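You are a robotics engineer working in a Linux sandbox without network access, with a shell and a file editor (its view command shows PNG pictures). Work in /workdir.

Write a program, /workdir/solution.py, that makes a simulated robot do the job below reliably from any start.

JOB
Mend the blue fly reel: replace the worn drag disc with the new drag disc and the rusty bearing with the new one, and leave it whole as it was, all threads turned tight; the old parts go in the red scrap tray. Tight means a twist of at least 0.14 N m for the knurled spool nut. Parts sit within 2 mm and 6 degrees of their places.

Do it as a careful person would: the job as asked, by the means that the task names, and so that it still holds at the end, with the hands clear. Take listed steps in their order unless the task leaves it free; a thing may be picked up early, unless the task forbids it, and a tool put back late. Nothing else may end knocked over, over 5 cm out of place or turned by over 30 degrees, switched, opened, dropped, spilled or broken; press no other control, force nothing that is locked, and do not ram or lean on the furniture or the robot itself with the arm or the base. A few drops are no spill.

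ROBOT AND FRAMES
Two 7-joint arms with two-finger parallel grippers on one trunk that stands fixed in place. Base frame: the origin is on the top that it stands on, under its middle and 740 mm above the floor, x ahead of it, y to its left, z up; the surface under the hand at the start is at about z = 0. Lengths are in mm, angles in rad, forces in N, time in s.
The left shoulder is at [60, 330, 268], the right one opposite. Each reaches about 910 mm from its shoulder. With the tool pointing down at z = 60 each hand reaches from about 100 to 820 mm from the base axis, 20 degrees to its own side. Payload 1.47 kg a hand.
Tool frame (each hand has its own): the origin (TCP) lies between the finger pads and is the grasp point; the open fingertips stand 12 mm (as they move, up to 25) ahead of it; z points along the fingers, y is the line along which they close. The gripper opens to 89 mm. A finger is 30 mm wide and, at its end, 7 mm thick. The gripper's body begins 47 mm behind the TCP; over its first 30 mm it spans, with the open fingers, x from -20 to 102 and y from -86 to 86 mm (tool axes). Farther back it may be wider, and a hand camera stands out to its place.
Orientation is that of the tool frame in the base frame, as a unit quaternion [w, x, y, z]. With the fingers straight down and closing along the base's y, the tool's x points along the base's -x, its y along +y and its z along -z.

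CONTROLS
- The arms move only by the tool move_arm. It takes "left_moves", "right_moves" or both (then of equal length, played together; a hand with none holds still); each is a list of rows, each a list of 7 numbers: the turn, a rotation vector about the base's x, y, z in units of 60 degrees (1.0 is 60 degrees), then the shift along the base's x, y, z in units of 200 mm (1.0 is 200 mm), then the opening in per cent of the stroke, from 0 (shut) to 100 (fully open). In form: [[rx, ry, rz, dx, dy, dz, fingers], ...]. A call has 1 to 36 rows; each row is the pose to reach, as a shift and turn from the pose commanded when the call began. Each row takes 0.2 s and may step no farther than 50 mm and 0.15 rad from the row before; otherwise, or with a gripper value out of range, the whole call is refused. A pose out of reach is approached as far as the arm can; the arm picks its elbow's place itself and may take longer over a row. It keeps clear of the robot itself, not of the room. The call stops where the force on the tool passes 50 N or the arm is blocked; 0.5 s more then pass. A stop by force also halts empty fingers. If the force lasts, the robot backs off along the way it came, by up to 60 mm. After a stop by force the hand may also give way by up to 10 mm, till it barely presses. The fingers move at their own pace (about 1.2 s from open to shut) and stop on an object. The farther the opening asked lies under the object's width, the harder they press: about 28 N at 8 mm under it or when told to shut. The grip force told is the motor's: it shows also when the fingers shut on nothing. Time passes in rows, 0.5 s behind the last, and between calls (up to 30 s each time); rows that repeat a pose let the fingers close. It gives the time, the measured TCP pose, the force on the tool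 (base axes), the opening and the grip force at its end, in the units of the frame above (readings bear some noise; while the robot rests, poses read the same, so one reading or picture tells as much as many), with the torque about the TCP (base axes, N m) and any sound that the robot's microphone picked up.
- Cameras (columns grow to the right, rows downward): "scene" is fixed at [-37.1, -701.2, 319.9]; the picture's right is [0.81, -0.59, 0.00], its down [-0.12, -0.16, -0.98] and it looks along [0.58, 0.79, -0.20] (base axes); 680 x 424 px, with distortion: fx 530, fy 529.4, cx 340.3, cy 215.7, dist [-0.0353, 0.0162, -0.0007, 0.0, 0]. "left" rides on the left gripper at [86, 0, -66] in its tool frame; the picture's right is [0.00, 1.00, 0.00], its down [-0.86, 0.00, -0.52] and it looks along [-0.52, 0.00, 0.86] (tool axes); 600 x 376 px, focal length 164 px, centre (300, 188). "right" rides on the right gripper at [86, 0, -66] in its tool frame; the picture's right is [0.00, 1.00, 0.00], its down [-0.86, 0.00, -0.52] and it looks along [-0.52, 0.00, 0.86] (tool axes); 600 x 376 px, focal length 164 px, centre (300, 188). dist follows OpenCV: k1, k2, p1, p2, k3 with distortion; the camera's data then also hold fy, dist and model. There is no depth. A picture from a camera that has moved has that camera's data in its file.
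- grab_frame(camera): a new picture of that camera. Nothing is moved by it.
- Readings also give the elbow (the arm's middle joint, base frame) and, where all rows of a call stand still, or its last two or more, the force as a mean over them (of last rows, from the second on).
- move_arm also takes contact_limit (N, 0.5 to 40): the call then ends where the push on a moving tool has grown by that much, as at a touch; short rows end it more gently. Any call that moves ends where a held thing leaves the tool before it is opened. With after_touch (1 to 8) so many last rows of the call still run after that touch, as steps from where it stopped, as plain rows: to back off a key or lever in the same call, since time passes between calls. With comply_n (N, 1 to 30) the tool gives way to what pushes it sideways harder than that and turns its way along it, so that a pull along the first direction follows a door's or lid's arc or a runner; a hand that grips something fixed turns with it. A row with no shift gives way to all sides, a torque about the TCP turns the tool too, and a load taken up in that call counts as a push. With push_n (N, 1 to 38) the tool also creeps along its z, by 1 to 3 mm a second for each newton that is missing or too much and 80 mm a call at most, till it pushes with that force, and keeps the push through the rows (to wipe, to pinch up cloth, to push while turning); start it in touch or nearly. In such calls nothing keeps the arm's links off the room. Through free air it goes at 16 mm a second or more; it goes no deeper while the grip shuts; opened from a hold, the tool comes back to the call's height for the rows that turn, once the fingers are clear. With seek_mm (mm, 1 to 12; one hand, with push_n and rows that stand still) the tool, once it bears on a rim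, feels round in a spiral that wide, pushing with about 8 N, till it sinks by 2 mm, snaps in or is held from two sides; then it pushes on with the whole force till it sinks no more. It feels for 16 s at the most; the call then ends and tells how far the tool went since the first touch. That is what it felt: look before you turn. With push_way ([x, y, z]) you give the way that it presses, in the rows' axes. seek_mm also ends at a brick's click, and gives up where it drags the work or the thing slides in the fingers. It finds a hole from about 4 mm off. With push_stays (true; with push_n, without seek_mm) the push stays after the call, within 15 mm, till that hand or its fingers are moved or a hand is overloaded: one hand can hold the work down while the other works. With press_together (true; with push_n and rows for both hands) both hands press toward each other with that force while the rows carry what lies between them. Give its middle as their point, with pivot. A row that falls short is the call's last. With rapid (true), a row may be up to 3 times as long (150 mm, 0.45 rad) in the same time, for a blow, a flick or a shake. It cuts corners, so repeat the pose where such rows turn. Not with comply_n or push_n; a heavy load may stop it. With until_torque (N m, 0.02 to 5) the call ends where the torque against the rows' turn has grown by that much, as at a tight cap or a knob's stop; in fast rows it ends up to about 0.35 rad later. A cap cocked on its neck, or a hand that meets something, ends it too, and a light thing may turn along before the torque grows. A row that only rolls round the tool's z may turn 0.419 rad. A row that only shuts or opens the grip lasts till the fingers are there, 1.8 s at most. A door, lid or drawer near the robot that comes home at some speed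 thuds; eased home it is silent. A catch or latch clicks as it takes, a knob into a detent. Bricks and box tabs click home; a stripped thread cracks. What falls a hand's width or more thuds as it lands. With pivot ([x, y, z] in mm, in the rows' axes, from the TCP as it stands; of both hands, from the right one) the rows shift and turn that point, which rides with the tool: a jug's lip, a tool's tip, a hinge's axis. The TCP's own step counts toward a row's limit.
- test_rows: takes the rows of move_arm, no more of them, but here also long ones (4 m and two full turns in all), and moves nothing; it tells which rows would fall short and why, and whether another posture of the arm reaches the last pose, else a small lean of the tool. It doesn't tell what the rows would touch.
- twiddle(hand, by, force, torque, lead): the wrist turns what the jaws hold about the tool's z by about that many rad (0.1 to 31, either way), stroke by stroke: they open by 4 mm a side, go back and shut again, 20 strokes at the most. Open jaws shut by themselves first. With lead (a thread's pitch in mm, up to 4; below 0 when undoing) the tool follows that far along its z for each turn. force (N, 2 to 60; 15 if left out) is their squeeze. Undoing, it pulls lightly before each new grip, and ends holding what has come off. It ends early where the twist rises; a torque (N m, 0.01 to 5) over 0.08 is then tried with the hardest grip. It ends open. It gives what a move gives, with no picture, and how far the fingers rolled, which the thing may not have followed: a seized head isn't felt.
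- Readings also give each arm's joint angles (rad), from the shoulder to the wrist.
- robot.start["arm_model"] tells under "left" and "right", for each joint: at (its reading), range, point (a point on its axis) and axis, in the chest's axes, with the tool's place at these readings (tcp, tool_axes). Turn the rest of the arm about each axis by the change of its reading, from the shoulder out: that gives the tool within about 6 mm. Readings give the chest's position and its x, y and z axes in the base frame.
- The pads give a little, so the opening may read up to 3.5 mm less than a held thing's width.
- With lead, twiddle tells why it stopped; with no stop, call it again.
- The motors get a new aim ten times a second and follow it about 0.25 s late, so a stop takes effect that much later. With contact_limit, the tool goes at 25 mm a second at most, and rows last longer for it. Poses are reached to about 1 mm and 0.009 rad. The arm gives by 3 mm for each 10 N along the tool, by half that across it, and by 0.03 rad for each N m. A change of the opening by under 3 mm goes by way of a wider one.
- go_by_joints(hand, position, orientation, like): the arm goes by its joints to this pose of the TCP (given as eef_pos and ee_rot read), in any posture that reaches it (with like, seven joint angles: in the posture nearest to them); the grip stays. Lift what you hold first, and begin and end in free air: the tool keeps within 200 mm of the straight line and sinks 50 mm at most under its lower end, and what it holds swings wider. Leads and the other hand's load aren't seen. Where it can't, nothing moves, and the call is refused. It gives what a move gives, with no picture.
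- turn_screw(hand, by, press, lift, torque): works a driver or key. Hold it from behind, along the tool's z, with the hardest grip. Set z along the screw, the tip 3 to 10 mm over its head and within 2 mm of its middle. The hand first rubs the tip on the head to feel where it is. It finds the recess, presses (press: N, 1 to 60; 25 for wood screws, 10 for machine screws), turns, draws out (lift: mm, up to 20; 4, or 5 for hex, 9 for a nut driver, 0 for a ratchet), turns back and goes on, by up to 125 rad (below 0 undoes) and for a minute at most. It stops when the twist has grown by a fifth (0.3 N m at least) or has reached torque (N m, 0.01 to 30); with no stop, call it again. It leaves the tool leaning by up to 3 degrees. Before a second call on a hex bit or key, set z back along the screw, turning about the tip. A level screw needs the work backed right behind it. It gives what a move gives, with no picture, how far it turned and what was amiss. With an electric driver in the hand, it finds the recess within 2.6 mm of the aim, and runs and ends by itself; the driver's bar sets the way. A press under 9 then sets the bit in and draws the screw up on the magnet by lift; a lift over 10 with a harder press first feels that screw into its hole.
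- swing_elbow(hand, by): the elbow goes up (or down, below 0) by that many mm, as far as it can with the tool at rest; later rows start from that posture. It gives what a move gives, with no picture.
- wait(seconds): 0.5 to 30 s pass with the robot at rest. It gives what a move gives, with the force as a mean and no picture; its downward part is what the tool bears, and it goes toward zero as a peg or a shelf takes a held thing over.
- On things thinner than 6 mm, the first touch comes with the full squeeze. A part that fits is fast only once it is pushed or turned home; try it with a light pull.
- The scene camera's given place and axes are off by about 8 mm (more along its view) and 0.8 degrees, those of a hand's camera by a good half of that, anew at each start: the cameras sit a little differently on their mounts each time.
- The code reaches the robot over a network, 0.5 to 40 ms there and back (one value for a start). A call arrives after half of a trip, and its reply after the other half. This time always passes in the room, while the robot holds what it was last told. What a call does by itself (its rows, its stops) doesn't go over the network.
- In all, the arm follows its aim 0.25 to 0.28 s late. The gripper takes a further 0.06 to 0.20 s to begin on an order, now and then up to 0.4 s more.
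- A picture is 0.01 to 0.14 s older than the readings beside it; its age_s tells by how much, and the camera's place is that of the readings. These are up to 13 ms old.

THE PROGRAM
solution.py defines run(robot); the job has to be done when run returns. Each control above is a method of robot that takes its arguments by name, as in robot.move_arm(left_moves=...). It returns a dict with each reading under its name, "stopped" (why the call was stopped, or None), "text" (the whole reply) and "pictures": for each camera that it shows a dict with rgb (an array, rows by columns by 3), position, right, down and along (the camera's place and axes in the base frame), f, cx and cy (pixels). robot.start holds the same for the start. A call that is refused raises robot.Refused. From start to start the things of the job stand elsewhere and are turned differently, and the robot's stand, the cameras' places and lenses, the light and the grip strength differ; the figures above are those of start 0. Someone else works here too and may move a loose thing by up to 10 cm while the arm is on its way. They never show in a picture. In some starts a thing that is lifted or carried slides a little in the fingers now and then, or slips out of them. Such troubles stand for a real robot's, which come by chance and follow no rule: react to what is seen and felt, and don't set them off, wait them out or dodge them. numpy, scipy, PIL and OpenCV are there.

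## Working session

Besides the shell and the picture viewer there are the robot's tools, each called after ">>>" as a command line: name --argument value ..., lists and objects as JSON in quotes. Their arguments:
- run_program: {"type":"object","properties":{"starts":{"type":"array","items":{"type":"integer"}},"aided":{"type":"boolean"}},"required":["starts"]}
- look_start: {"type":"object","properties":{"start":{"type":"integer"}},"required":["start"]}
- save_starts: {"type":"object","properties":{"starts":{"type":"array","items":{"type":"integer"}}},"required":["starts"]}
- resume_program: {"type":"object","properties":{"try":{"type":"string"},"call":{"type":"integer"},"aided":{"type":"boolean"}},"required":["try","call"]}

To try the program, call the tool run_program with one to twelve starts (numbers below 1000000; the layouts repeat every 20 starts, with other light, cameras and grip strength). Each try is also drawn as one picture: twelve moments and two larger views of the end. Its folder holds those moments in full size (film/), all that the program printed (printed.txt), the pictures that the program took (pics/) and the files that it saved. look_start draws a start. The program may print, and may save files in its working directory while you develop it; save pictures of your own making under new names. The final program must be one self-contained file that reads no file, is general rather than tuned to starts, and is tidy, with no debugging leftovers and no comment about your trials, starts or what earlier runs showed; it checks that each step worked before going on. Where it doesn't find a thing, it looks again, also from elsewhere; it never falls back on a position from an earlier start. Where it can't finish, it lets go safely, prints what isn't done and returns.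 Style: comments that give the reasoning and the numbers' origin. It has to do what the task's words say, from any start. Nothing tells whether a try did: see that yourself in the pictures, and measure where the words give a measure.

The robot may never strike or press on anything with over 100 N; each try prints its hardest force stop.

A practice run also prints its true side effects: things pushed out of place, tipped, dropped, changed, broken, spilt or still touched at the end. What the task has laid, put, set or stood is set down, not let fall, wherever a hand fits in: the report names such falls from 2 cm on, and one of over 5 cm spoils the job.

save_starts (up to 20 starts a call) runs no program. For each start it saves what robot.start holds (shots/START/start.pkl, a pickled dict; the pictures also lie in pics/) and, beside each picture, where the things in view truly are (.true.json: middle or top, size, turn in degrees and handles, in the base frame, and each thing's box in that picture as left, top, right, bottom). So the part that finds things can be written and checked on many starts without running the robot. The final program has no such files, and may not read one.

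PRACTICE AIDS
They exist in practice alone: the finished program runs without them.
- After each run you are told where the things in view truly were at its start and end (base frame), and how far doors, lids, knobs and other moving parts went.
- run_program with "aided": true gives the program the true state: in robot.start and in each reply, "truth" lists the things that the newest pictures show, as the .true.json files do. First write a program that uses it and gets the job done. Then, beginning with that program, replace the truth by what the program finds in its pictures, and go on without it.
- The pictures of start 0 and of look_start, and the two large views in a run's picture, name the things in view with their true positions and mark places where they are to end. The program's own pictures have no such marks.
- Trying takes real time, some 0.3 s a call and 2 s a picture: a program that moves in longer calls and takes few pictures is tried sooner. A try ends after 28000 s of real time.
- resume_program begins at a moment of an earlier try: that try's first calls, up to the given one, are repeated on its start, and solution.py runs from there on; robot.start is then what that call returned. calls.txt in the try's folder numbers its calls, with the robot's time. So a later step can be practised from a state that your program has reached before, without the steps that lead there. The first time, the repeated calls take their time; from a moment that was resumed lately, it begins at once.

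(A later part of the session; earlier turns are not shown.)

```bash
cd /workdir && cat src/50_table.py src/65_rescue.py
```

```text
# ------------------------------------------------------------------------------------- the bench

def on_robot(xy):
    """Whether places lie on the feet of the trunk and the arms."""
    return (length(xy) < 55) | (np.hypot(xy[..., 0] - SHOULDER[0], np.abs(xy[..., 1]) - SHOULDER[1]) < 75)


class Bench:
    """What stands where.  Whatever was never seen as bare table and is no known low thing counts
    as being as tall as the leaflet, and beyond the table's edge there may be a wall."""
    CELL = 5.0

    def __init__(self, parts):
        self.parts = parts
        self.reel = self.tray = None
        self.handle = 0.0         # the direction in which the spool's handle stood at first
        self.warmths = {}         # for each hand, how warm the table has looked in its pictures
        self.kept = {}            # places that are kept free, and for which part
        self.cells = grid(np.array([350.0, 0.0]), 750.0, self.CELL)
        self.bare = np.zeros(self.cells.shape[:2], bool)
        self.from_tall = self.from_edge = np.zeros(self.bare.shape)

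    def depth_in(self, region):
        return self.CELL * (ndimage.distance_transform_edt(region) - ndimage.distance_transform_edt(~region))

    def add(self, view):
        # Flat rays are left out, as a pixel covers too much table there, and so are those that
        # meet an arm, whose shaded white passes for table.
        camera = view.position
        usable = length(self.cells - camera[:2]) < 1.5 * camera[2]
        for y in (-SHOULDER[1], SHOULDER[1]):
            usable &= from_lines(np.array([SHOULDER[0], y]), camera[:2], self.cells) > 70
        # So does the leaflet's shaded back, but it is warmer by 0.1 to 0.25, the table by 0.04 at most.
        if view.table.any():
            self.warmths.setdefault(view.hand, []).append(np.median(view.warmth[view.table]))
            table = view.table & (view.warmth < np.median(self.warmths[view.hand]) + 0.07)
            self.bare |= usable & (view.sample(table, at_height(self.cells, 0.0)) > 0.5)
        self.redraw()

    def redraw(self):
        """A patch that has not shown as table is low if it is a mere speck, or if it is small and
        at a known thing, which shades and hides it.  One that stands alone may be a bottle."""
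        away = np.full(self.bare.shape, np.inf)
        if self.reel:
            away = board_distance(self.reel, self.cells) - 20
        if self.tray:
            away = np.minimum(away, self.tray.box_distance(self.cells, TRAY_HALF) - 15)
        labels, _ = ndimage.label(~self.bare & (away >= 0))
        sizes = self.CELL * np.sqrt(np.bincount(labels.ravel()))[labels]

        def patches_at(region):
            return np.isin(labels, labels[region]) & (sizes < 80)

        for part in self.parts:
            if part.xy is not None:
                self.bare |= patches_at(length(self.cells - part.xy) < part.radius)
        low = self.bare | (away < 0) | (sizes < 17) | patches_at((away < 15) | on_robot(self.cells))
        self.from_tall = self.depth_in(low & ~on_robot(self.cells))
        if low.any():
            hull = cv2.convexHull(cv2.findNonZero(np.uint8(low)))
            self.from_edge = self.depth_in(cv2.fillConvexPoly(np.uint8(low), hull, 1) > 0)

    def level_at(self, xy):
        """The height of what a loose part would lie on at these places."""
        level = np.zeros(xy.shape[:-1])
        if self.tray:
            level[self.tray.box_distance(xy, TRAY_HALF) < 0] = TRAY_FLOOR
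        if self.reel:
            level[board_distance(self.reel, xy) < 0] = BOARD_TOP
        return level

    def in_tray(self, part):
        return part.level == TRAY_FLOOR and self.tray.box_distance(part.xy, TRAY_HALF) < -part.radius

    def lookup(self, field, xy):
        index = np.clip(np.round((xy - self.cells[0, 0]) / self.CELL).astype(int), 0, len(field) - 1)
        return field[index[..., 0], index[..., 1]]

    def things(self, xy, but):
        """For each thing on the table, its level distance from the places and its height."""
        things = [(self.lookup(self.from_tall, xy), LEAFLET_TOP), (self.lookup(self.from_edge, xy), np.inf)]
        if self.reel and "reel" not in but:
            things += [(board_distance(self.reel, xy), BOARD_TOP),
                       (self.reel.box_distance(xy, (65.0, 50.0), (15.0, 0.0)), REEL_TOP)]     # with its block
        if self.tray:
            things.append((np.abs(self.tray.box_distance(xy, TRAY_HALF) + 3) - 3, TRAY_RIM))
        return things + [(length(xy - part.xy) - part.radius, part.level + 1.25 * part.height) for part in self.parts
                         if part not in but and part.xy is not None and not part.on_spindle]

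    def solids(self, xy, but):
        """The same with the table itself, and with the reel piece by piece."""
        out, box = length(xy - self.reel.xy), self.reel.box_distance
        solids = [(np.full(out.shape, -np.inf), 0.0), (self.tray.box_distance(xy, TRAY_HALF), TRAY_FLOOR),
                  (board_distance(self.reel, xy), BOARD_TOP), (out - SPINDLE_RADIUS, SPINDLE_TOP),
                  (out - FRAME_RADIUS, FRAME_FLOOR), (np.maximum(out - FRAME_RADIUS, FRAME_INSIDE - out), FRAME_TOP),
                  (box(xy, (13.0, 45.0), (70.0, 0.0)), 50.0), (box(xy, (5.0, 7.0), (54.0, 0.0)), 46.0)]   # block, stem
        for part in self.parts:
            if part.on_spindle:
                solids += [(out - tube.outer, part.seat + tube.top) for tube in part.tubes]
            if part.on_spindle and part.radius > HANDLE_ORBIT:
                handle = self.reel.xy + HANDLE_ORBIT * unit(self.handle + part.yaw)
                solids.append((length(xy - handle) - HANDLE_WIDTH / 2, HANDLE_TOP))
        return self.things(xy, [but, "reel"]) + solids

    def relief(self, xy, but, within=0.0):
        """The height of what a part could rest on at the places, or within a distance of them."""
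        return np.max([top * (distance < within) for distance, top in self.solids(xy, but) if top < LEAFLET_TOP], 0)

    def clearance(self, points, but):
        """For each point, how far it is beside or above the nearest thing."""
        return np.min([np.maximum(distance, points[..., 2] - top) for distance, top in self.solids(points[..., :2], but)], 0)

    def room(self, points, but):
        """For each point, the level distance to the nearest thing that stands as high as it."""
        return np.min([np.where(points[..., 2] < 1.1 * top, distance, np.inf)
                       for distance, top in self.things(points[..., :2], but)], 0)

    def headroom(self, points, but):
        """How far the points could sink together before one met a thing under it or close by."""
        tops = np.max([np.where(distance < 12, top, 0.0) for distance, top in self.things(points[..., :2], but)], 0)
        return (points[..., 2] - tops).min()

    def room_for_hand(self, pose, gap, held):
        """The least room round the hand, leaving aside what it is reaching for."""
        under = [part for part in self.parts if part.xy is not None and length(part.xy - pose.xy) < 2]
        under += ["reel"] if self.reel and length(pose.xy - self.reel.xy) < FRAME_RADIUS else []
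        return min(self.room(hand_outline(pose, gap), [held, *under]).min(), 100.0)

    def spots(self, part, strain):
        """Some places to lay a part down, best first: near the reel, in easy reach ahead of the
        robot, with room for the fingers, and for the whole hand beside tall things."""
        xy = self.cells[::2, ::2][self.bare[::2, ::2]]
        beside = self.room(at_height(xy, 0.0), [part]) - part.radius
        for other, spot in self.kept.items():
            if other is not part:
                beside = np.minimum(beside, length(xy - spot) - other.radius - part.radius)
        needed = 20 if part.width > part.radius / 1.5 else 10       # the fingers stay inside the spool's rim
        from_tall = self.lookup(self.from_tall, xy)
        shortfalls = ((5, 2 * needed - beside), (30, needed - beside), (2, 110 - from_tall), (20, 70 - from_tall),
                      (3, 170 - length(xy)), (2, 80 - xy[:, 0]))
        xy, spots = xy[np.argsort(length(xy - self.reel.xy) + strain(xy) + penalty(shortfalls))], []
        while len(xy) and len(spots) < 6:
            spots.append(xy[0])
            xy = xy[length(xy - xy[0]) > 60]
        return spots


# ------------------------------------------------------------------------- getting a part back

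def landing(part, upright):
    """Given the lean at which a held part would be upright: the lean at which to let go of it, and
    how much is then left to do.  If it cannot be turned far enough to topple the right way, it is
    stood on its edge for a second go, or else laid upside down where there is more room."""
    tilts = np.abs(wrap(upright - LEANS, np.pi if part.either_way else 2 * np.pi))
    topples = tilts < np.arctan2(part.radius, part.face / 2) - 0.14
    left = np.where(topples, tilts, np.minimum(2 + 6 * np.abs(tilts - 1.53), 4 + np.pi - tilts)) + 0.4 * np.abs(LEANS)
    return LEANS[left.argmin()], left.min()


def body_distance(part, lie, points):
    """How far points are outside a part."""
    along = (points - lie.middle) @ lie.axis
    out, up = length(points - lie.middle - along[..., None] * lie.axis), along + part.face / 2
    return np.min([np.max([tube.inner - out, out - tube.outer, tube.bottom - up, up - tube.top], 0)
                   for tube in part.tubes], 0)


def pinches(part, lie):
    """The ways in which level fingers can close on a part: across a solid piece, on the wall of a
    hollow one, or on both faces.  Each is a heading, a width, and points halfway between the pads."""
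    for heading, tube in product(angle_of(lie.axis) + np.radians(np.arange(0, 360, 15)), part.tubes):
        across = at_height(unit(heading + np.pi / 2), 0.0)
        width = tube.outer - np.sqrt(tube.inner ** 2 - FINGER_HALF ** 2) if tube.inner else 2 * tube.outer
        line = lie.middle + np.outer(np.linspace(tube.bottom, tube.top, 5) - part.face / 2, lie.axis)
        if abs(across @ lie.axis) < 0.3 and width < STROKE - 10:
            for aside in {tube.outer - width / 2, width / 2 - tube.outer}:
                yield heading, width, line + aside * across
        elif abs(across @ lie.axis) > 0.85 and abs(lie.axis[:2] @ unit(heading)) < 0.1 and tube.outer >= part.radius:
            upward = directions([0, 0, 1] - lie.axis[2] * lie.axis)
            yield heading, tube.top - tube.bottom, line[2] + np.outer(tube.outer - np.linspace(2, 9, 5), upward)


def opening_for(width):
    """Narrow, as there may be little room; but a thin piece may stand askew between the fingers."""
    return max(width + 6, 18.0)


class Grip(NamedTuple):
    merit: float
    pose: Pose
    width: float
    end_lean: float           # the lean at which to let go


class Rescuer(Crew):
    """A part that has slipped may lie anywhere and anyhow: in the frame, on edge, upside down.  It
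    is brought to free table and turned upright by gripping it with one lean and letting go with
    another, so that the job can go on from there."""

    def inspect(self, part, xy, reach):
        """Fits the part to pictures from all round a place, steep and slanting ones by turns.  In
        few pictures nearly anything can pass for it, so these count for less."""
        self.use(self.best_hand(xy))
        hand, views, z = self.hand, [], max(self.travel_height, SPINDLE_TOP + 2 * part.radius)
        hand.go(hand.pose.at(max(z, hand.pose.z)), step=20, contact_limit=20)
        hand.set_gap(STROKE)
        for turn, outs in zip(np.linspace(-2.6, 2.6, 6), ((70, 0), (140, 20)) * 3):
            direction = hand.azimuth(xy) + turn
            poses = [pose for out in outs for pose in
                     self.stances(xy + out * unit(direction), z, z, CAMERA_OUT, None, prefer(direction, 200))[:4]]
            if self.get_over([pose for pose in poses if self.bench.room_for_hand(pose, STROKE, part) > 15], z):
                views.append(hand.look())
        views = [view for view in views if view.shows(at_height(xy, BOARD_TOP))] or [hand.look()]
        lie = find_lie(views, part, xy, reach, self.bench, self.empty)
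        return lie._replace(merit=lie.merit - 0.6 / len(views) ** 2)

    def locate(self, part):
        """Looks closely where the part was lost, then wherever a view from high up suggests."""
        found, visited = [], []

        def places():
            yield part.xy, 100
            guesses = []
            for view in self.sweep(part.xy, part):
                if part in self.seen:
                    yield part.xy, 40
                guesses.append(find_lie([view], part, view.position[:2], 0.9 * view.position[2], self.bench, visited))
            yield from ((guess.middle[:2], 40) for guess in sorted(guesses, key=lambda lie: -lie.merit)[:5])

        for xy, reach in places():
            if all(length(xy - place) > 25 for place in visited):
                visited.append(xy)
                found.append(self.inspect(part, xy, reach))
                if found[-1].merit > SURE_LIE / 2 and length(found[-1].middle[:2] - xy) > 45:
                    found[-1] = self.inspect(part, found[-1].middle[:2], 30)
                if found[-1].merit > SURE_LIE:
                    break
        if best(found).merit < SURE_LIE / 2:
            raise GiveUp(f"the {part.name} is nowhere to be seen")
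        return best(found)

    def awkwardness(self, pose):
        """The wrist's turn and reach are limited, and it flips over where the tool leans out past
        the forearm."""
        wrist = pose.heading - self.hand.azimuth(pose.xy)
        return penalty(((5, abs(pose.lean)), (70, pose.lean * np.cos(wrist) - 0.25), (10, abs(wrist) - 2.3),
                        (0.15, self.hand.crowding(pose.wrist)), (0.3, self.hand.distance(pose.wrist) - 600)))

    def leeway(self, part, lie, points):
        """The least room between points of the hand and either the part or any other thing."""
        return np.minimum(self.bench.clearance(points, part), body_distance(part, lie, points)).min(-1)

    def grips(self, part, lie):
        """Ways to take the part as it lies, best first: well on the pads, with room round the
        hand on its way down, turning it as far upright as may be, and unlike those tried before."""
        def merit_of(leeway):
            return -penalty(((6, 3 - leeway), (80, 0.7 - leeway)))

        azimuth, grips = self.hand.azimuth(lie.middle[:2]), []
        on_pads = np.array([(x, 0, -depth) for x in range(-18, 19, 3) for depth in (-4, 0, 3, 6, 10)])
        way_down = np.outer(np.arange(0, 20, 2.0), [0, 0, 1])[:, None]
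        for (heading, width, line), lean in product(pinches(part, lie), (*LEANS[2::5], LEANS[-1])):
            pose = Pose(np.zeros(2), 0.0, azimuth + wrap(heading - azimuth), lean)
            axes, tip, outline = pose.rotation.as_matrix(), tip_length(width), hand_outline(pose, opening_for(width))
            end_lean, left = landing(part, lean + np.arctan2(lie.axis[:2] @ unit(heading), lie.axis[2]))
            askew = abs(axes[:, 1] @ lie.axis)
            if askew > 0.5:               # held by its faces, it can only be stood on its edge
                end_lean, left, askew = 0.0, 2.0, 0.3 * abs(lie.axis[2])
            tcps = line.mean(0) - (on_pads + [0, 0, tip]) @ axes.T
            x, _, z = ((line - tcps[:, None]) @ axes).T
            hold = np.clip((np.minimum(FINGER_HALF - np.abs(x), tip - z) + 3) / 8, 0, 1).mean(0)
            merits = -penalty(((40, 1 - hold), (150, 0.5 - hold)))
            merits -= 0.3 * np.abs(on_pads[:, 0] + 10 * np.sin(end_lean))       # near the corner that ends lowest
            k = (merits + merit_of(self.leeway(part, lie, tcps[:, None] + outline))).argmax()
            pose = pose._replace(xy=tcps[k, :2], z=tcps[k, 2])
            tried = sum(length(other.position - pose.position) < 15 and abs(other.heading - pose.heading) < 0.4
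                        for other in self.tried)
            merit = merits[k] + merit_of(self.leeway(part, lie, tcps[k] + outline + way_down).min())
            grips.append(Grip(merit - 25 * (left + tried) - 40 * askew - self.awkwardness(pose), pose, width, end_lean))
        return sorted(grips, key=lambda grip: -grip.merit)

    def seize(self, part, lie):
        """Closes the fingers on the part by the best grip that the arm gets to, and gives that.
        Under a merit of -300 they would be 3 mm inside something."""
        hand, grips = self.hand, [grip for grip in self.grips(part, lie)[:40] if grip.merit > -300]
        pose = self.get_over([grip.pose for grip in grips], max(self.travel_height + 5, lie.middle[2] + part.radius + 45))
        if pose is None:
            hand.barred.append(part.xy)
            raise Setback(f"the {hand.side} hand cannot get at the {part.name}")
        grip = next(grip for grip in grips if grip.pose is pose)
        hand.set_gap(opening_for(grip.width))
        self.lower(pose)
        hand.set_gap(grip.width - 13)
        if not -6 < hand.gap - grip.width < 3 or hand.gap < 0.8:
            hand.set_gap(opening_for(grip.width))
            self.empty += [part.xy] if lie.merit < SURE_LIE else []
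            raise Setback(f"the fingers did not close on the {part.name}")
        return grip

    def salvage(self, part, lie):
        """Takes the part as it lies and sets it down on free table, as near upright as it gets."""
        self.use(self.best_hand(part.xy))
        hand = self.hand
        _, pose, width, end_lean = self.seize(part, lie)
        rims = [lie.middle + tube.outer * spokes(lie.axis, 24) + (z - part.face / 2) * lie.axis
                for tube in part.tubes for z in (tube.bottom, tube.top)]
        load = pose.rotation.inv().apply(np.vstack([*rims, hand_outline(pose, width)]) - pose.position)

        def hang(lean):
            return -pose._replace(lean=lean).rotation.apply(load)[:, 2].min()

        def merit(goal):
            return (min(self.bench.room_for_hand(goal, width, part), 30) - 0.1 * length(goal.xy - spots[0])
                    - self.awkwardness(goal) - abs(goal.heading - pose.heading))

        self.lift(part, max(hang(share * lean) for share in (0, 0.3, 0.6, 1) for lean in (pose.lean, end_lean)), 0.0)
        spots = self.bench.spots(part, hand.strain)
        goals = [Pose(xy, hang(end_lean), hand.azimuth(xy) + turn, end_lean)
                 for xy in spots for turn in np.arange(-2.5, 2.6, 0.5)]
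        goal = self.get_over(sorted(goals, key=merit, reverse=True), self.travel_height)
        if goal is None:
            raise Setback(f"there is no room to turn the {part.name} over")
        self.set_down(goal, doubt=12)

    def buried(self, part, lie):
        """Whether a small part lies between the frame and the stack, with no good way to grip it."""
        beside_stack = (part.radius < 15 and length(part.xy - self.bench.reel.xy) < FRAME_INSIDE
                        and lie.middle[2] < FRAME_FLOOR + 15 and any(other.on_spindle for other in self.bench.parts))
        return beside_stack and self.grips(part, lie)[0].merit < -90 + 40 * len(self.tried)

    def retrieve(self, part):
        """Goes on till the part lies flat on the table or in the tray, with room for the fingers,
        and tells so; or tells that it is buried."""
        for _ in range(6):
            lie = self.locate(part)
            part.xy, part.level = lie.middle[:2], lie.middle[2] - part.face / 2
            floor = min(float(self.bench.level_at(part.xy)), TRAY_FLOOR)
            upright = (abs(lie.axis[2]) if part.either_way else lie.axis[2]) > 0.9
            flat = upright and part.level - part.radius * length(lie.axis[:2]) < floor + 3.5
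            free = self.bench.room(at_height(part.xy, floor), [part]) > max(part.width / 2 + 10, part.radius)
            if flat and free and len(self.tried) < 2:
                part.level = floor
                return True
            if self.buried(part, lie):
                return False
            self.salvage(part, lie)
        raise Setback(f"the {part.name} does not stay upright")
```

```bash
cd /workdir && cat src/70_job.py
```

```text
# --------------------------------------------------------------------------------------- the job

class Repair(Rescuer):
    """The handling of the parts."""

    def __init__(self, robot):
        parts = reel_parts()
        super().__init__(robot, Bench(parts))
        self.nut, self.spool, self.old_bearing, self.clutch, self.old_disc, self.disc, self.bearing = parts
        self.stack = [self.disc, self.clutch, self.bearing, self.spool, self.nut]

    def survey(self):
        """Finds everything before the reel is opened."""
        self.find_reel()
        self.use(max(self.hands, key=lambda hand: hand.strain(self.bench.reel.xy) + hand.sign))
        self.measure_reel()
        self.use(next(hand for hand in self.hands if hand is not self.hand))
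        view = self.measure_reel()
        for part in self.bench.parts:
            if part.on_spindle:
                part.xy, part.level = self.bench.reel.xy, part.seat
            elif part.xy is None:
                self.search(part)
        self.bench.handle = spool_turn(view, self.spool)
        if not self.bench.tray:
            self.search("tray")
        self.bench.kept[self.spool] = self.best_spot(self.spool)        # it needs the most room

    def best_spot(self, part):
        return self.bench.spots(part, lambda xy: np.minimum(*(hand.strain(xy) for hand in self.hands)))[0]

    def grip_cost(self, part, blind):
        """Prefers a grip from which the wrist can turn the part the way it sits in the reel, for
        the spool one with the fingers on either side of its handle's direction, and a heading
        unlike those from which the camera has failed to see the part."""
        azimuth = self.hand.azimuth(self.bench.reel.xy)

        def cost(heading):
            wrist = abs(wrap(heading - part.yaw - azimuth, part.period)) if part.period else 0.0
            beside_handle = abs(np.sin(heading - self.bench.handle - part.yaw)) if part is self.spool else 0.0
            return (150 * max(0.0, wrist - 1.6) + 40 * beside_handle
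                    + 100 * sum(abs(wrap(heading - other)) < 0.9 for other in blind))
        return cost

    def measure_turn(self, part):
        """The disc's steel hub shows its square only when seen from straight above."""
        self.approach(part.xy, shift=CAMERA_OUT - 15)
        view = self.look()
        if part in self.seen:
            part.yaw = square_turn(view, part) - self.bench.reel.yaw
        return part in self.seen and length(part.xy - view.position[:2]) < 45

    def hover(self, part):
        """Brings the fingers over a part till a picture from there shows it still under them."""
        blind = []
        for _ in range(6):
            self.use(self.best_hand(part.xy, *self.destination(part)))
            self.rise()
            self.hand.set_gap(part.width + (8 if part.on_spindle else 14))
            if part is not self.disc or part.on_spindle or self.measure_turn(part):
                before = part.xy
                pose = self.approach(part.xy, low=part.level + part.grip_height + tip_length(part.width),
                                     cost=self.grip_cost(part, blind))
                view = self.look()
                if part.on_spindle:
                    return pose
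                if part is self.spool and part in self.seen:
                    part.yaw = wrap(spool_turn(view, part) - self.bench.handle)
                if part in self.seen and length(part.xy - before) < (3 if part.period else 6):
                    return pose._replace(xy=part.xy)
            if part not in self.seen:
                blind.append(self.hand.pose.heading)
                self.search(part, part.xy)
        raise Setback(f"the {part.name} does not stay in view")

    def destination(self, part):
        """The places to which the hand may have to take a part."""
        if part in (self.old_bearing, self.old_disc):
            return self.bench.tray.to_base([(-40, 0), (40, 0)])
        return [self.best_spot(part) if part.on_spindle else self.bench.reel.xy]

    def pick(self, part):
        """Grips a part and lifts it.  Tells whether it is in the middle of upright fingers."""
        pose = self.hover(part)
        hand, tip = self.hand, tip_length(part.width)

        def grip(aside):
            tips = part.foot + [0, 0, part.grip_height + (FINGER_HALF - abs(aside)) * np.sin(abs(pose.lean))]
            tcp = tips - pose.rotation.apply([-aside, 0, tip])
            return pose._replace(xy=tcp[:2], z=tcp[2])

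        # Leaning fingers take the part near their lower corner, and upright ones stand aside if
        # something is in the way.
        aside = np.clip(60 * pose.lean, -10, 10) or max(
            (0, 5, -5, 10, -10), key=lambda aside: min(self.bench.room_for_hand(grip(aside), hand.gap, part), 4))
        pose = grip(aside)
        self.lower(pose)
        if part is self.nut and part.on_spindle:
            hang = hand.pose.z - part.level
            self.unscrew()
        else:
            hand.set_gap(part.width - 10)
            hang = hand.pose.z - part.level
        if abs(hand.gap - part.width) > 3:
            hand.set_gap(part.width + 8)
            part.on_spindle = False
            raise Setback(f"the fingers did not close on the {part.name}")
        self.lift(part, hang, pose.lean)
        return aside == 0

    def unscrew(self):
        hand = self.hand
        for _ in range(6):                      # about six turns, and a call manages two and a half
            before = hand.pose.z
            reply = hand.call("twiddle", hand=hand.side, by=-31, force=25, lead=-THREAD_PITCH, torque=0.5)
            self.nut.level = min(self.nut.level + hand.pose.z - before, SPINDLE_TOP)
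            if "come off" in (reply["stopped"] or "") or hand.gap < self.nut.width / 2:
                hand.set_gap(self.nut.width - 10)
                return
            hand.opening = hand.gap
        raise Setback("the spool nut does not come off")

    def lay_aside(self):
        """Lays the held part on free table."""
        for spot in self.bench.spots(self.held, self.hand.strain):
            try:
                pose = self.approach(spot, low=self.hang)
                return self.set_down(pose.at(self.hang))
            except Setback:
                if not self.held:
                    raise
        raise GiveUp(f"there is no place to lay the {self.held.name} down")

    def put_aside(self, part):
        if part.on_spindle or part.level > 0:
            self.pick(part)
            self.lay_aside()

    def look_at_tray(self):
        for _ in range(4):
            tray = self.bench.tray
            self.approach(tray.xy, shift=30.0, cost=lambda heading: 50 * abs(np.cos(heading - tray.yaw)))
            self.look()
            if "tray" not in self.seen:
                self.search("tray", tray.xy)
            elif length(self.bench.tray.xy - tray.xy) < 30:
                return
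        raise Setback("the tray does not stay in view")

    def scrap(self, part):
        """Sets an old part down in the tray: the disc in one half, the bearing in the other, with
        the fingers opening along the tray's length."""
        self.pick(part)
        self.look_at_tray()
        tray = self.bench.tray
        spots = [tray.to_base([side * (17 if part is self.old_disc else 34), 0]) for side in (-1, 1)]
        other = self.old_bearing if part is self.old_disc else self.old_disc
        spot = max(spots, key=lambda xy: length(xy - other.xy) if other in self.seen else -self.hand.strain(xy))
        pose = self.approach(spot, low=TRAY_FLOOR + self.hang, cost=lambda heading: 50 * abs(np.cos(heading - tray.yaw)))
        self.set_down(pose.at(TRAY_FLOOR + self.hang))
        self.look_at_tray()
        if part not in self.seen or not self.bench.in_tray(part):
            raise Setback(f"the {part.name} does not show in the tray")

    def present(self, part, wrist=None):
        """Fetches a part and holds it just over the spindle, turned as it sits in the reel, or
        with the wrist wound back by a given angle."""
        for lower in self.stack[:self.stack.index(part)]:
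            if not lower.on_spindle:            # it had to come off again
                self.insist(self.fit, lower)
        if not self.pick(part):                 # an awkward grip is changed on free table
            self.lay_aside()
            self.pick(part)
        hand, xy = self.hand, self.bench.reel.xy
        expected = hand.position - [0, 0, self.hang]
        offset = (fit_part(hand.look(), part, expected, 12.0) - expected)[:2] @ unit(hand.pose.heading)
        self.check_hold()
        if abs(offset) > 3.5:
            raise Setback(f"the {part.name} sits {abs(offset):.0f} mm off in the fingers")
        headings = np.arange(0, 6.2, part.period) - part.yaw if part.period else None
        cost = prefer(hand.azimuth(xy) + (wrist or 0), 100 if wrist else 0)
        pose = self.approach(xy, low=part.seat + self.hang, shift=offset / 2, headings=headings, cost=cost)
        pose = pose.at(SPINDLE_TOP + 3 + self.hang)
        if hand.go(pose, step=4, contact_limit=4):
            hand.settle(pose)
        self.check_hold()
        return pose

    def check_seated(self, part):
        part.xy, part.level, part.on_spindle = self.bench.reel.xy, part.seat, True
        self.hand.set_gap(STROKE)
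        view = self.look()
        foot = fit_part(view, part, part.foot, 2.0)
        if likeness(view, part, foot, slice(2, 8)) < 0.4:      # the spindle hides some of it
            part.on_spindle = False
            raise Setback(f"the {part.name} does not show in its place")
        return view

    def push_on(self, level):
        """Pushes the held part down the spindle, feeling for the hole if it bears above a level.
        Feeling round with a part that is home would only work it out of the fingers.  It may have
        slid in them by a few mm, while any step that it could catch on is 9 mm high or more."""
        hand = self.hand
        rows = int(hand.pose.z - self.hang - level) // 3 + 5        # in free air it creeps 3 mm a row
        for options, slack in (({"rows": rows}, 2.5), ({"seek_mm": 4}, 4.5), ({"seek_mm": 4}, 5.5)):
            hand.press(5, **options)
            self.check_hold()
            if hand.pose.z - self.hang < level + slack:
                return True
        return False

    def fit(self, part):
        """Puts a part on the spindle; the height at which it bears tells that it is home.  A disc
        that rests on top of its square seat is tried a little turned."""
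        pose, hand = self.present(part), self.hand
        for turn in (0, 5, -5, 11, -11) if part is self.disc else (0,):
            if turn:
                hand.go(pose._replace(z=hand.pose.z + 3, heading=pose.heading + np.radians(turn)), step=3)
            if self.push_on(part.seat):
                self.release()
                return self.check_seated(part)
        raise Setback(f"the {part.name} does not go down to its seat")

    def start_thread(self, nut):
        """Gives the nut half a turn under a light push, so that it stays when the fingers first
        open, and tries it with a light pull."""
        self.present(nut, wrist=1.4)
        hand = self.hand
        hand.press(6, rows=4)
        self.check_hold()
        before = hand.pose.heading
        hand.press(6, turn=-2.9, rows=10, until_torque=0.12)
        hand.nudge((0, 0, 4.5))                 # the arm gives: 2 mm undo the push, the rest pull with 7 N
        pull = -hand.call("wait", seconds=0.5)[f"{hand.side}_ft_force"][2]
        hand.nudge((0, 0, -2.5))
        self.check_hold()
        if pull < 2:
            hand.press(2, turn=before - hand.pose.heading + 0.3, rows=10)
            raise Setback("the spool nut has not taken the thread")
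        self.held, nut.on_spindle, nut.xy, nut.level = None, True, self.bench.reel.xy, SPINDLE_TOP - 1
        hand.set_gap(nut.width + 8)

    def screw_on(self, nut):
        """Runs the nut down and tightens it.  The turns that this takes tell that it is home."""
        if nut.on_spindle:
            self.put_aside(nut)
        self.start_thread(nut)
        hand = self.hand
        for _ in range(5):
            # The fingers are kept high on the nut, or they would push the spool's handle round.
            hand.settle(hand.pose._replace(xy=nut.xy, z=nut.level + 3.7 + tip_length(nut.width)))
            reply = hand.call("twiddle", hand=hand.side, by=31, force=20, lead=THREAD_PITCH, torque=NUT_TORQUE)
            hand.opening = hand.gap
            nut.level = max(nut.level - THREAD_PITCH * reply["fingers rolled"] / (2 * np.pi), nut.seat)
            if reply["stopped"]:
                break
        nut.on_spindle = hand.gap > nut.width / 2
        self.rise()
        if "torque asked" not in (reply["stopped"] or "") or nut.level > nut.seat + 1.5:
            raise Setback(f"the spool nut did not run down and tighten ({reply['stopped']})")

    def turn_back(self, spool):
        """The spool runs free, so if it has been turned, its handle is led back loosely."""
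        hand = self.hand
        for _ in range(3):
            self.approach(spool.xy, shift=CAMERA_OUT - 15)
            now = spool_turn(self.look(), spool)
            error = wrap(now - self.bench.handle)
            if abs(error) < np.radians(4):
                return
            hand.set_gap(HANDLE_WIDTH + 14)
            z = SPOOL_FACE + 12 + tip_length(HANDLE_WIDTH)
            pose = self.approach(spool.xy + HANDLE_ORBIT * unit(now), low=z, headings=(now, now + np.pi))
            self.lower(pose.at(z))
            hand.set_gap(HANDLE_WIDTH)
            turns = np.linspace(0, -np.clip(error, -1.2, 1.2), int(abs(error) / 0.05) + 2)[1:]
            hand.play([Pose(spool.xy + HANDLE_ORBIT * unit(now + turn), z, pose.heading + turn) for turn in turns],
                      contact_limit=4)
            hand.set_gap(HANDLE_WIDTH + 14)
        raise GiveUp("the spool's handle does not stay where it stood")

    def recover(self, part):
        """Frees the hand after a setback and finds the part again.  To get at one that is buried
        in the frame, the spindle is stripped from the top."""
        hand = self.hand
        self.rise()
        if hand.winding > 1.7 and hand.go(hand.pose.at(OVER_LEAFLET + 50), step=20, contact_limit=10):
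            hand.unwind()
        if self.held:
            self.lay_aside()
        elif not part.on_spindle:
            while not self.retrieve(part):
                self.tried = []
                topmost = max((other for other in self.bench.parts if other.on_spindle), key=lambda other: other.seat)
                self.insist(self.put_aside, topmost)

    def insist(self, step, part):
        for attempt in range(7):
            try:
                if attempt:
                    self.recover(part)
                return step(part)
            except Setback as setback:
                print(f"Trying again: {setback}.")
        raise GiveUp(f"no attempt with the {part.name} worked")

    def steps(self):
        return [("take off the", self.put_aside, self.nut), ("take off the", self.put_aside, self.spool),
                ("scrap the", self.scrap, self.old_bearing), ("take off the", self.put_aside, self.clutch),
                ("scrap the", self.scrap, self.old_disc), ("fit the", self.fit, self.disc),
                ("fit the", self.fit, self.clutch), ("fit the", self.fit, self.bearing),
                ("fit the", self.fit, self.spool), ("tighten the", self.screw_on, self.nut),
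                ("turn back the", self.turn_back, self.spool)]


def run(robot):
    repair = Repair(robot)
    steps = repair.steps()
    try:
        repair.survey()
        while steps:
            repair.insist(*steps[0][1:])
            steps.pop(0)
        print("The reel is mended and the old parts are in the tray.")
    except (GiveUp, Setback, robot.Refused) as reason:
        print(f"Stopped: {reason}. Not done: {', '.join(f'{verb} {part.name}' for verb, _, part in steps)}.")
    try:
        if repair.held:
            repair.lay_aside()
        repair.rest()
    except (GiveUp, Setback, robot.Refused) as reason:
        print(f"The hand could not be cleared: {reason}.")
```

```bash
cd /workdir && cat dev/hook.py dev/elb.py dev/rl dev/sg dev/resume.sh dev/rep.py; cat dev/inject.py
```

```text
# ================================================================= DEV HOOK (not in the final file)
import pickle as _pk, time as _time, traceback as _tb
_TN={'spool nut':'knurled spool nut','spool':'reel spool'}
_L=None; _S={'n':0,'truth':{},'rep':None,'calls':0,'clock':0}
def _log(*a):
    global _L
    if _L is None: _L=open('log.txt','w')
    print('[%d %.0f]'%(_S['calls'],_S['clock']),*a,file=_L,flush=True)
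def _f(x,n=1): return np.round(np.asarray(x,float),n).tolist()
class _Robot:
    def __init__(s,r): s.r=r; s.start=r.start; s.Refused=r.Refused
    def __getattr__(s,name):
        fn=getattr(s.r,name)
        def call(**kw):
            try: rep=fn(**kw)
            except s.r.Refused as e:
                _log('REFUSED',name,e); raise
            _S['calls']+=1; _S['clock']=rep.get('clock',_S['clock'])
            side=kw.get('hand') or kw.get('camera') or ('left' if 'left_moves' in kw else 'right')
            opt={k:(v if not isinstance(v,list) else len(v)) for k,v in kw.items() if k not in('hand',)}
            if name=='grab_frame':
                _S['truth']={t['name']:t for t in rep.get('truth') or []}
            elif name=='test_rows':
                if 'every row' not in rep['text']: _log('  test',rep['text'][-230:].replace('\n',' '))
            elif name!='wait':
                R=Rotation.from_quat(np.roll(rep[side+'_ee_rot'],-1)).apply([1,0,0])
                extra=[l for l in rep['text'].split('\n') if not l.startswith(('clock','left_','right_','chest','right joints','left joints','stopped'))]
                _log('  .',name,side[0],' '.join(f'{k[:7]}={v}' for k,v in opt.items()),rep[side+'_eef_pos'],'h%.0f'%np.degrees(angle_of(R)),'F',rep[side+'_ft_force'],'g',rep[side+'_finger_gap'],'el',_f(rep[side+'_elbow'],0),'j',_f(np.array(rep[side+'_joint angles'])[[0,1,2,6]]),rep['stopped'] or '',*extra)
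            return rep
        return call
_look0=Hand.look
def _look(self):
    v=_look0(self); _S['n']+=1; rp=_S['rep']; v.n=_S['n']; v.truth=_S['truth']
    P={k:x for k,x in v.picture.items() if k!='rgb'}
    P.update(png=cv2.imencode('.png',np.asarray(v.picture['rgb']))[1],truth=list(_S['truth'].values()),mount=self.mount.copy(),side=self.side,tcp=self.position,gap=self.gap,heading=self.pose.heading,
             held=rp.held.name if rp.held else None,hang=rp.hang,reel=rp.bench.reel and tuple(rp.bench.reel),tray=rp.bench.tray and tuple(rp.bench.tray),parts=[(p.name,p.on_spindle,p.xy,p.level) for p in rp.bench.parts],why=[f.name for f in _tb.extract_stack()[-8:-1] if f.name not in('w','_look','look','_clook')][-1])
    _pk.dump(P,open('v%03d.pkl'%_S['n'],'wb'))
    msg=''
    if rp.held:
        t=_S['truth'].get(_TN.get(rp.held.name,rp.held.name))
        if t: msg='HELD true offset %s dz %.1f tilt %s yaw %s'%(_f(turned(np.array(t['centre'][:2])-self.position[:2],-self.pose.heading)),t['foot_top_z'][0]-(self.position[2]-rp.hang),t['tilt'],t['yaw'])
    _log('PIC v%03d'%_S['n'],P['why'],msg)
    return v
Hand.look=_look
_clook0=Crew.look
def _clook(self,*a,**k):
    v=_clook0(self,*a,**k); out=[]
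    for p in self.bench.parts:
        t=_S['truth'].get(_TN.get(p.name,p.name))
        if p in self.seen: out.append(f"{p.name} {_f(p.foot,0)}"+(f" e{_f(p.xy-t['centre'][:2])}" if t else ' NO-TRUTH' if _S['truth'] else '')+(f" TILT{t['tilt']}" if t and t['tilt']>3 else ''))
        elif t and not p.on_spindle and p is not self.held and length(v.position[:2]-t['centre'][:2])<0.8*v.position[2]: out.append(f"(unseen {p.name} {t['centre']} t{t['tilt']})")
    if 'tray' in self.seen:
        t=_S['truth'].get('scrap tray'); out.append(f"tray {_f(self.bench.tray.xy,0)}"+(f" e{_f(self.bench.tray.xy-t['centre'][:2])}" if t else ''))
    _log('   sees',' | '.join(out)); return v
Crew.look=_clook
def _wrap(cls,name,after=None):
    fn=getattr(cls,name)
    def w(self,*a,**k):
        _log(name.upper(),self.hand.side,*[x.name if isinstance(x,Part) else _f(x,0) for x in a if isinstance(x,(Part,np.ndarray))])
        try: r=fn(self,*a,**k)
        except (Setback,GiveUp) as e:
            _log('!!',name,repr(e)); raise
        if after: after(self,r,*a)
        return r
    setattr(cls,name,w)
def _seated(self,v,part):
    f=fit_part(v,part,part.foot,2.0)
    _log('SEATED',part.name,'likeness %.2f'%likeness(v,part,f,slice(2,8)),[(n[:9],t['centre'][:2],t['foot_top_z'],t['yaw'],t['tilt']) for n,t in _S['truth'].items() if 'centre' in t and length(self.bench.reel.xy-t['centre'][:2])<50])
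for _n in ('put_aside','scrap','fit','screw_on','search','recover','pick','lay_aside','rest','present','turn_back','retrieve','salvage','back_out'): _wrap(Repair,_n)
_find0=find_lie; _CASES=[]
def find_lie(views,part,around,reach,*a):
    t0=_time.process_time(); lie=_find0(views,part,around,reach,*a)
    ts=[v.truth.get(_TN.get(part.name,part.name)) for v in views]; t=next((t for t in ts[::-1] if t),None)
    _log('LIE',part.name,'case %d n%d at %s merit %.2f'%(len(_CASES),len(views),_f(around,0),lie.merit),_f(lie.middle),'tilt %.0f dir %.0f'%(np.degrees(np.arccos(lie.axis[2])),np.degrees(angle_of(lie.axis))),
         t and 'TRUE %s t%s err %.1f'%(t['centre'],t['tilt'],length(lie.middle+lie.axis*(t['size'][2]-part.face)/2-t['centre'])),'cpu %.0f'%(_time.process_time()-t0))
    _CASES.append(dict(part=part.name,truth=t,close=[v.n for v in views],around=around,reach=reach,lie=tuple(lie),bare=np.packbits(a[0].bare))); _pk.dump(_CASES,open('cases.pkl','wb'))
    return lie
_lower0=Repair.lower
def _lower(self,goal):
    if any(g[1] is goal for g in _S.get('grips',[])):
        k,g=next((k,g) for k,g in enumerate(_S['grips']) if g[1] is goal)
        _log('GRIP #%d merit %.0f (best %.0f)'%(k,g[0],_S['grips'][0][0]),_f(goal.position),'h%.0f rel %.0f lean %.0f -> %.0f w%.0f'%(*np.degrees([goal.heading,goal.heading-self.hand.azimuth(goal.xy),goal.lean,g[3]]),g[2]),'clear %.1f'%self.bench.clearance(hand_outline(goal,g[2]+6),_S['gp']).min())
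    return _lower0(self,goal)
Repair.lower=_lower
_wrap(Repair,'grips',lambda s,r,p,l:_S.update(grips=r,gp=p))
_wrap(Repair,'measure_reel',lambda s,r:_log('REEL',_f(s.bench.reel.xy,2),_f(np.degrees(s.bench.reel.yaw),2),'mount',_f(s.hand.mount[:3]),_f(np.degrees(s.hand.mount[3:]),2)))
_wrap(Repair,'measure_turn',lambda s,r,p:_log('TURN',r,_f(np.degrees(p.yaw)),'true',_f(wrap((_S['truth'].get(p.name) or {'yaw':np.nan})['yaw'],90))))
_wrap(Repair,'check_seated',_seated)
_init0=Repair.__init__
def _init(self,robot): _init0(self,robot); _S['rep']=self
Repair.__init__=_init
_insist0=Repair.insist; _steps0=Repair.steps
def _dump(self,lost=None):
    _pk.dump(dict(step=_S['step'],calls=_S['calls'],lost=lost,
        parts=[dict(p.__dict__) for p in self.bench.parts] and [{k:v for k,v in p.__dict__.items() if k in ('on_spindle','xy','level','yaw')} for p in self.bench.parts],
        reel=tuple(self.bench.reel),tray=tuple(self.bench.tray),bare=np.packbits(self.bench.bare),mounts=[h.mount for h in self.hands],side=self.hand.side,handle=self.bench.handle),open('%s%04d.pkl'%('lost' if lost else 'state',_S['calls']),'wb'))
_recover0=Repair.recover
def _recover(self,part):
    if not self.held: _dump(self,part.name)
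    return _recover0(self,part)
Repair.recover=_recover
def _insist(self,step,part):
    _log('STEP',part.name,'cpu %.0f'%_time.process_time())
    _S['step']=[i for i,(_,s,p) in enumerate(_steps0(self)) if s==step and p is part][:1]; _S['step']=(_S['step'] or [0])[0]; _dump(self)
    return _insist0(self,step,part)
Repair.insist=_insist
_run0=run
def run(robot):
    _S['truth']={t['name']:t for t in robot.start.get('truth') or []}
    try: _run0(_Robot(robot))
    except Exception:
        _log(_tb.format_exc()); print('CRASH',_tb.format_exc()[-300:])
    finally:
        b=_S['rep'].bench; cv2.imwrite('map.png',np.dstack([b.bare*255,np.clip(b.from_tall*2,0,255),(b.from_tall<=0)*255]).astype(np.uint8)[::-1,::-1]); _log('END cpu %.0f'%_time.process_time())
import re,glob,sys,numpy as np
def rows(f):
    out=[]
    for l in open(f):
        m=re.search(r'^\[(\d+) \d+\]   \. (\w+) (.) .*?\[([-\d.]+), ([-\d.]+), ([-\d.]+)\] h([-\d]+) .* el \[([-\d.]+), ([-\d.]+), ([-\d.]+)\] j \[([-\d.]+), ([-\d.]+), ([-\d.]+), ([-\d.]+)\]',l)
        if m:
            s=1 if m[3]=='l' else -1; v=np.array([float(x) for x in m.groups()[3:]]); d=v[:2]-(60,330*s); r=np.hypot(*d); e=v[4:6]-(60,330*s)
            side=(d[0]*e[1]-d[1]*e[0])/r; rel=(np.radians(v[3])-np.arctan2(d[1],d[0])+np.pi)%(2*np.pi)-np.pi
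            out.append((int(m[1]),s,r,v[2],rel,side,*v[4:]))
    return np.array(out)
if __name__=='__main__':
    A=np.vstack([rows(f) for f in glob.glob('/workdir/runs/03[02]_start*/log.txt')+glob.glob('/workdir/runs/02[35]_start*/log.txt')])
    for s in (1,-1):
        print('side',s,'elbow offset pct 2/50/98 by wrist')
        for a in np.arange(-3.25,3.2,0.5):
            m=(A[:,1]==s)&(A[:,4]>a)&(A[:,4]<a+.5)&(A[:,3]<200); print('%.1f:%s'%(a+.25,np.round(np.percentile(A[m,5],[2,50,98])).astype(int).tolist()),end=' ')
        print()
    for f in sorted(glob.glob('/workdir/runs/0[23][0234]_start*/log.txt')):
        m=re.findall(r'REEL \[([-\d.]+), ([-\d.]+)\] ([-\d.]+)',open(f).read())
        if m and abs(float(m[-1][2]))>45:
            a=rows(f); a=a[a[:,1]==1]; print(f[14:-8],m[-1][2],np.round(a[a[:,7].argmax()],1).tolist(),len(a))
#!/bin/sh
# compact rescue log
for r in "$@"; do echo "== $r"; grep -E "DROP|LIE|GRIP #|!! salvage|!! lay|!! pick" /workdir/runs/$(echo $r | sed 's/\./_start/')/log.txt | sed -E 's/^\[([0-9]+) [0-9]+\]/\1/; s/\.0\b//g; s/ cpu.*//; s/LIE .* case/ L/; s/ at \[[^]]*\]//; s/Setback//; s/, /,/g; s/merit/m/; s/the fingers //' | cut -c1-125; done
#!/bin/sh
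dev/seg $1 $2 $3 400 | sed -E 's/el \[[^]]*\] j \[[^]]*\]//' | cut -c1-${4:-170}
#!/bin/sh
# resume.sh runs/xxx/stateNNNN.pkl  -> solution.py that starts from that saved state (resume_program at call NNNN)
cd /workdir; dev/build.sh
cat >> solution.py <<EOF
import base64 as _b64
_ST=_pk.loads(_b64.b64decode("$(base64 -w0 $1)"))
def _survey(self):
    b=self.bench
    for p,d in zip(b.parts,_ST['parts']):
        for k in ('on_spindle','xy','level','yaw'): setattr(p,k,d[k])
    b.reel=Place(*_ST['reel']); b.tray=Place(*_ST['tray']); b.bare=np.unpackbits(_ST['bare'])[:b.bare.size].reshape(b.bare.shape)>0
    for h,m in zip(self.hands,_ST['mounts']):
        h.mount=m; h.opening=h.gap
        if h.side==_ST['side']: self.hand=h
    self.bench.handle=_ST['handle']; self.look()
Repair.survey=_survey
Repair.steps=lambda s:_steps0(s)[_ST['step']:]
_run1=run
def run(robot):
    robot.start.update(robot.wait(seconds=0.5)); robot.start['pictures']={}; _S['calls']=_ST['calls']+1
    _run1(robot)
EOF
def rep(f,a,b):
    f='/workdir/'+f; s=open(f).read(); assert a in s,(f,a); open(f,'w').write(s.replace(a,b))
def between(f,a,b,new):
    f='/workdir/'+f; s=open(f).read(); i=s.index(a); j=s.index(b,i) if b else len(s); open(f,'w').write(s[:i]+new+s[j:])
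# ---- dev: drops things on purpose
import random as _rnd
_INJ={'first':_rnd.choice(_FIRST),'step':-1,'left':0,'target':None}
_call0=Hand.call
def _call(self,control,**kw):
    rp=_S['rep']; key=self.side+'_moves'
    if control=='move_arm' and rp.held and _INJ['left']>0 and 'push_n' not in kw and _tb.extract_stack()[-3].name=='travel' and not any(f.name=='salvage' for f in _tb.extract_stack()):
        rows=kw[key]; pos=self.aim_position+200*np.array(rows)[:,3:6]
        d=length(pos[:,:2]-rp.bench.reel.xy); T=_INJ['target']
        ok=[i for i in range(len(rows)) if abs(d[i]-T)<11 and pos[i,2]-rp.hang>50]
        if ok:
            _INJ['left']-=1; _INJ['target']=_rnd.uniform(*_RANGE); i=ok[0]
            rows=[list(r) for r in rows[:i+1]]
            _call0(self,control,**{key:rows})
            _call0(self,control,**{key:[[0]*6+[100*(self.gap+8)/STROKE]]}); self.robot.wait(seconds=1.0)
            rep=dict(_call0(self,control,**{key:[[0]*6+[100*self.opening/STROKE]]})); rep['stopped']='dropped'
            self.look(); t=_S['truth'].get(_TN.get(rp.held.name,rp.held.name))
            _log('DROP',rp.held.name,'at d=%.0f'%d[i],t and ('-> d=%.0f'%length(t['centre'][:2]-rp.bench.reel.xy),t['centre'],t['foot_top_z'],'tilt',t['tilt']))
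            return rep
    return _call0(self,control,**kw)
Hand.call=_call
_insist1=Repair.insist
def _insist(self,step,part):
    _INJ['step']+=1
    _INJ['left']=_PER if _INJ['step']>=_INJ['first'] else 0; _INJ['target']=_rnd.uniform(*_RANGE)
    return _insist1(self,step,part)
Repair.insist=_insist
```

```bash
cd /workdir && grep -c "leant on\|was blocked" runs/0[23]*/log.txt | grep -v ":0" ; python dev/elb.py | cut -c1-400 | head -30; grep -h "leant on\|was blocked" runs/032_start14[37]/log.txt | cut -c1-330 | head -8
```

```text
runs/021_start1/log.txt:3
runs/021_start11/log.txt:1
runs/021_start12/log.txt:2
runs/021_start14/log.txt:8
runs/021_start15/log.txt:1
runs/021_start5/log.txt:4
runs/021_start8/log.txt:1
runs/032_start143/log.txt:1
runs/032_start147/log.txt:16
side 1 elbow offset pct 2/50/98 by wrist
-3.0:[-151, -118, 150] -2.5:[-45, 9, 253] -2.0:[-27, 17, 231] -1.5:[-58, 19, 241] -1.0:[-69, 3, 165] -0.5:[-73, 9, 118] 0.0:[-87, 2, 123] 0.5:[-74, 6, 78] 1.0:[-166, 0, 97] 1.5:[-195, -2, 80] 2.0:[-212, -21, 59] 2.5:[-256, -4, 77] 3.0:[-205, 100, 209] 
side -1 elbow offset pct 2/50/98 by wrist
-3.0:[-146, -2, 243] -2.5:[-45, 13, 245] -2.0:[-94, 4, 233] -1.5:[-94, 17, 294] -1.0:[-97, 17, 215] -0.5:[-140, -13, 211] 0.0:[-159, -16, 202] 0.5:[-116, -6, 119] 1.0:[-197, -14, 97] 1.5:[-277, -3, 90] 2.0:[-185, -17, 96] 2.5:[-208, -15, 77] 3.0:[-181, -27, 139] 
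020_start47 89.81 [2.0, 1.0, 325.4, 499.3, -2.7, -1.3, 15.0, 352.0, 564.0, 0.5, -0.3, 0.0, -2.7] 71
020_start49 89.65 [2.0, 1.0, 309.9, 500.7, -2.7, -10.8, -0.0, 347.0, 560.0, 0.4, -0.4, 0.1, -2.7] 9
023_start107 89.83 [249.0, 1.0, 522.2, 113.3, -1.3, 140.3, 258.0, 370.0, 488.0, -0.4, 0.7, 1.2, -0.8] 108
023_start109 90.36 [2.0, 1.0, 342.7, 500.5, -2.9, 9.8, 33.0, 347.0, 564.0, 0.4, -0.3, -0.1, -2.9] 9
024_start127 89.37 [598.0, 1.0, 280.3, 330.8, -0.0, -120.5, -112.0, 353.0, 512.0, 0.3, -0.8, 0.4, -0.3] 115
030_start207 89.9 [296.0, 1.0, 635.2, 26.7, 0.2, 79.5, 318.0, 358.0, 416.0, -0.2, 0.9, 0.6, 0.5] 76
030_start209 89.41 [2.0, 1.0, 327.5, 499.6, -2.7, -6.0, 15.0, 347.0, 563.0, 0.4, -0.3, 0.1, -2.7] 9
032_start147 89.64 [1194.0, 1.0, 311.4, 311.4, -0.2, -31.0, -36.0, 394.0, 542.0, 0.7, -0.6, 0.2, -0.3] 217
[1152 2445]   . move_arm r right_m=20 contact=3 [179.9, 121.5, 25.2] h-141 F [-0.3, -0.4, 1.6] g 28.2 el [272.0, -123.0, 292.0] j [0.6, 1.4, 1.0, -2.3] stopped in row 11 (right hand): the force on the tool changed by as much as was asked; the commanded pose now lies on the row's line, as far along as the tool got the right forea
[1194 2109]   . move_arm l left_mo=12 [263.1, 93.9, 311.4] h-61 F [0.3, 1.2, 1.0] g 88.8 el [-36.0, 394.0, 542.0] j [0.7, -0.6, 0.2, -0.3] stopped in row 12 (left hand): the arm was blocked (forearm on something outside); the commanded pose is now the measured one the left forearm leant on something, up to 37 N hardest press of 
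[1196 2110]   . move_arm l left_mo=10 [269.5, 100.7, 310.9] h-59 F [0.1, 0.1, 0.3] g 88.8 el [-38.0, 394.0, 543.0] j [0.6, -0.6, 0.1, -0.3] stopped in row 3 (left hand): the arm was blocked (forearm on something outside); the commanded pose is now the measured one the left forearm leant on something, up to 44 N hardest press of 
[1198 2113]   . move_arm l left_mo=10 [513.6, 18.4, 328.4] h-34 F [-0.1, -0.5, 0.8] g 88.8 el [167.0, 262.0, 539.0] j [0.5, 0.3, 0.1, 0.0]  the left forearm leant on something, up to 15 N hardest press of base, trunk or arm so far: 42 N stops so far: 2
[1434 2521]   . move_arm l left_mo=17 [347.9, 144.8, 122.8] h-89 F [0.2, -0.2, 0.0] g 89.1 el [102.0, 385.0, 558.0] j [1.6, -0.3, -0.9, -0.6] stopped in row 2 (left hand): the arm was blocked (forearm on something outside); the commanded pose is now the measured one the left forearm leant on something, up to 38 N hardest press o
[1435 2522]   . move_arm l left_mo=1 contact=20 [348.1, 145.2, 124.6] h-89 F [0.2, -0.1, 0.4] g 89.1 el [102.0, 389.0, 555.0] j [1.6, -0.3, -0.9, -0.6]  the left forearm leant on something, up to 18 N hardest press of base, trunk or arm so far: 42 N stops so far: 3
[1436 2522]   . move_arm l left_mo=1 [348.1, 145.2, 124.6] h-89 F [-0.6, -0.1, 0.4] g 89.1 el [102.0, 389.0, 555.0] j [1.6, -0.3, -0.9, -0.6]  the left forearm leant on something, up to 14 N hardest press of base, trunk or arm so far: 42 N stops so far: 3
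[1438 2524]   . move_arm l left_mo=16 [348.9, 145.0, 124.7] h-91 F [-0.5, 0.1, 0.0] g 89.1 el [101.0, 389.0, 556.0] j [1.6, -0.3, -0.9, -0.6] stopped in row 3 (left hand): the arm was blocked (forearm on something outside); the commanded pose is now the measured one the left forearm leant on something, up to 46 N hardest press o
```

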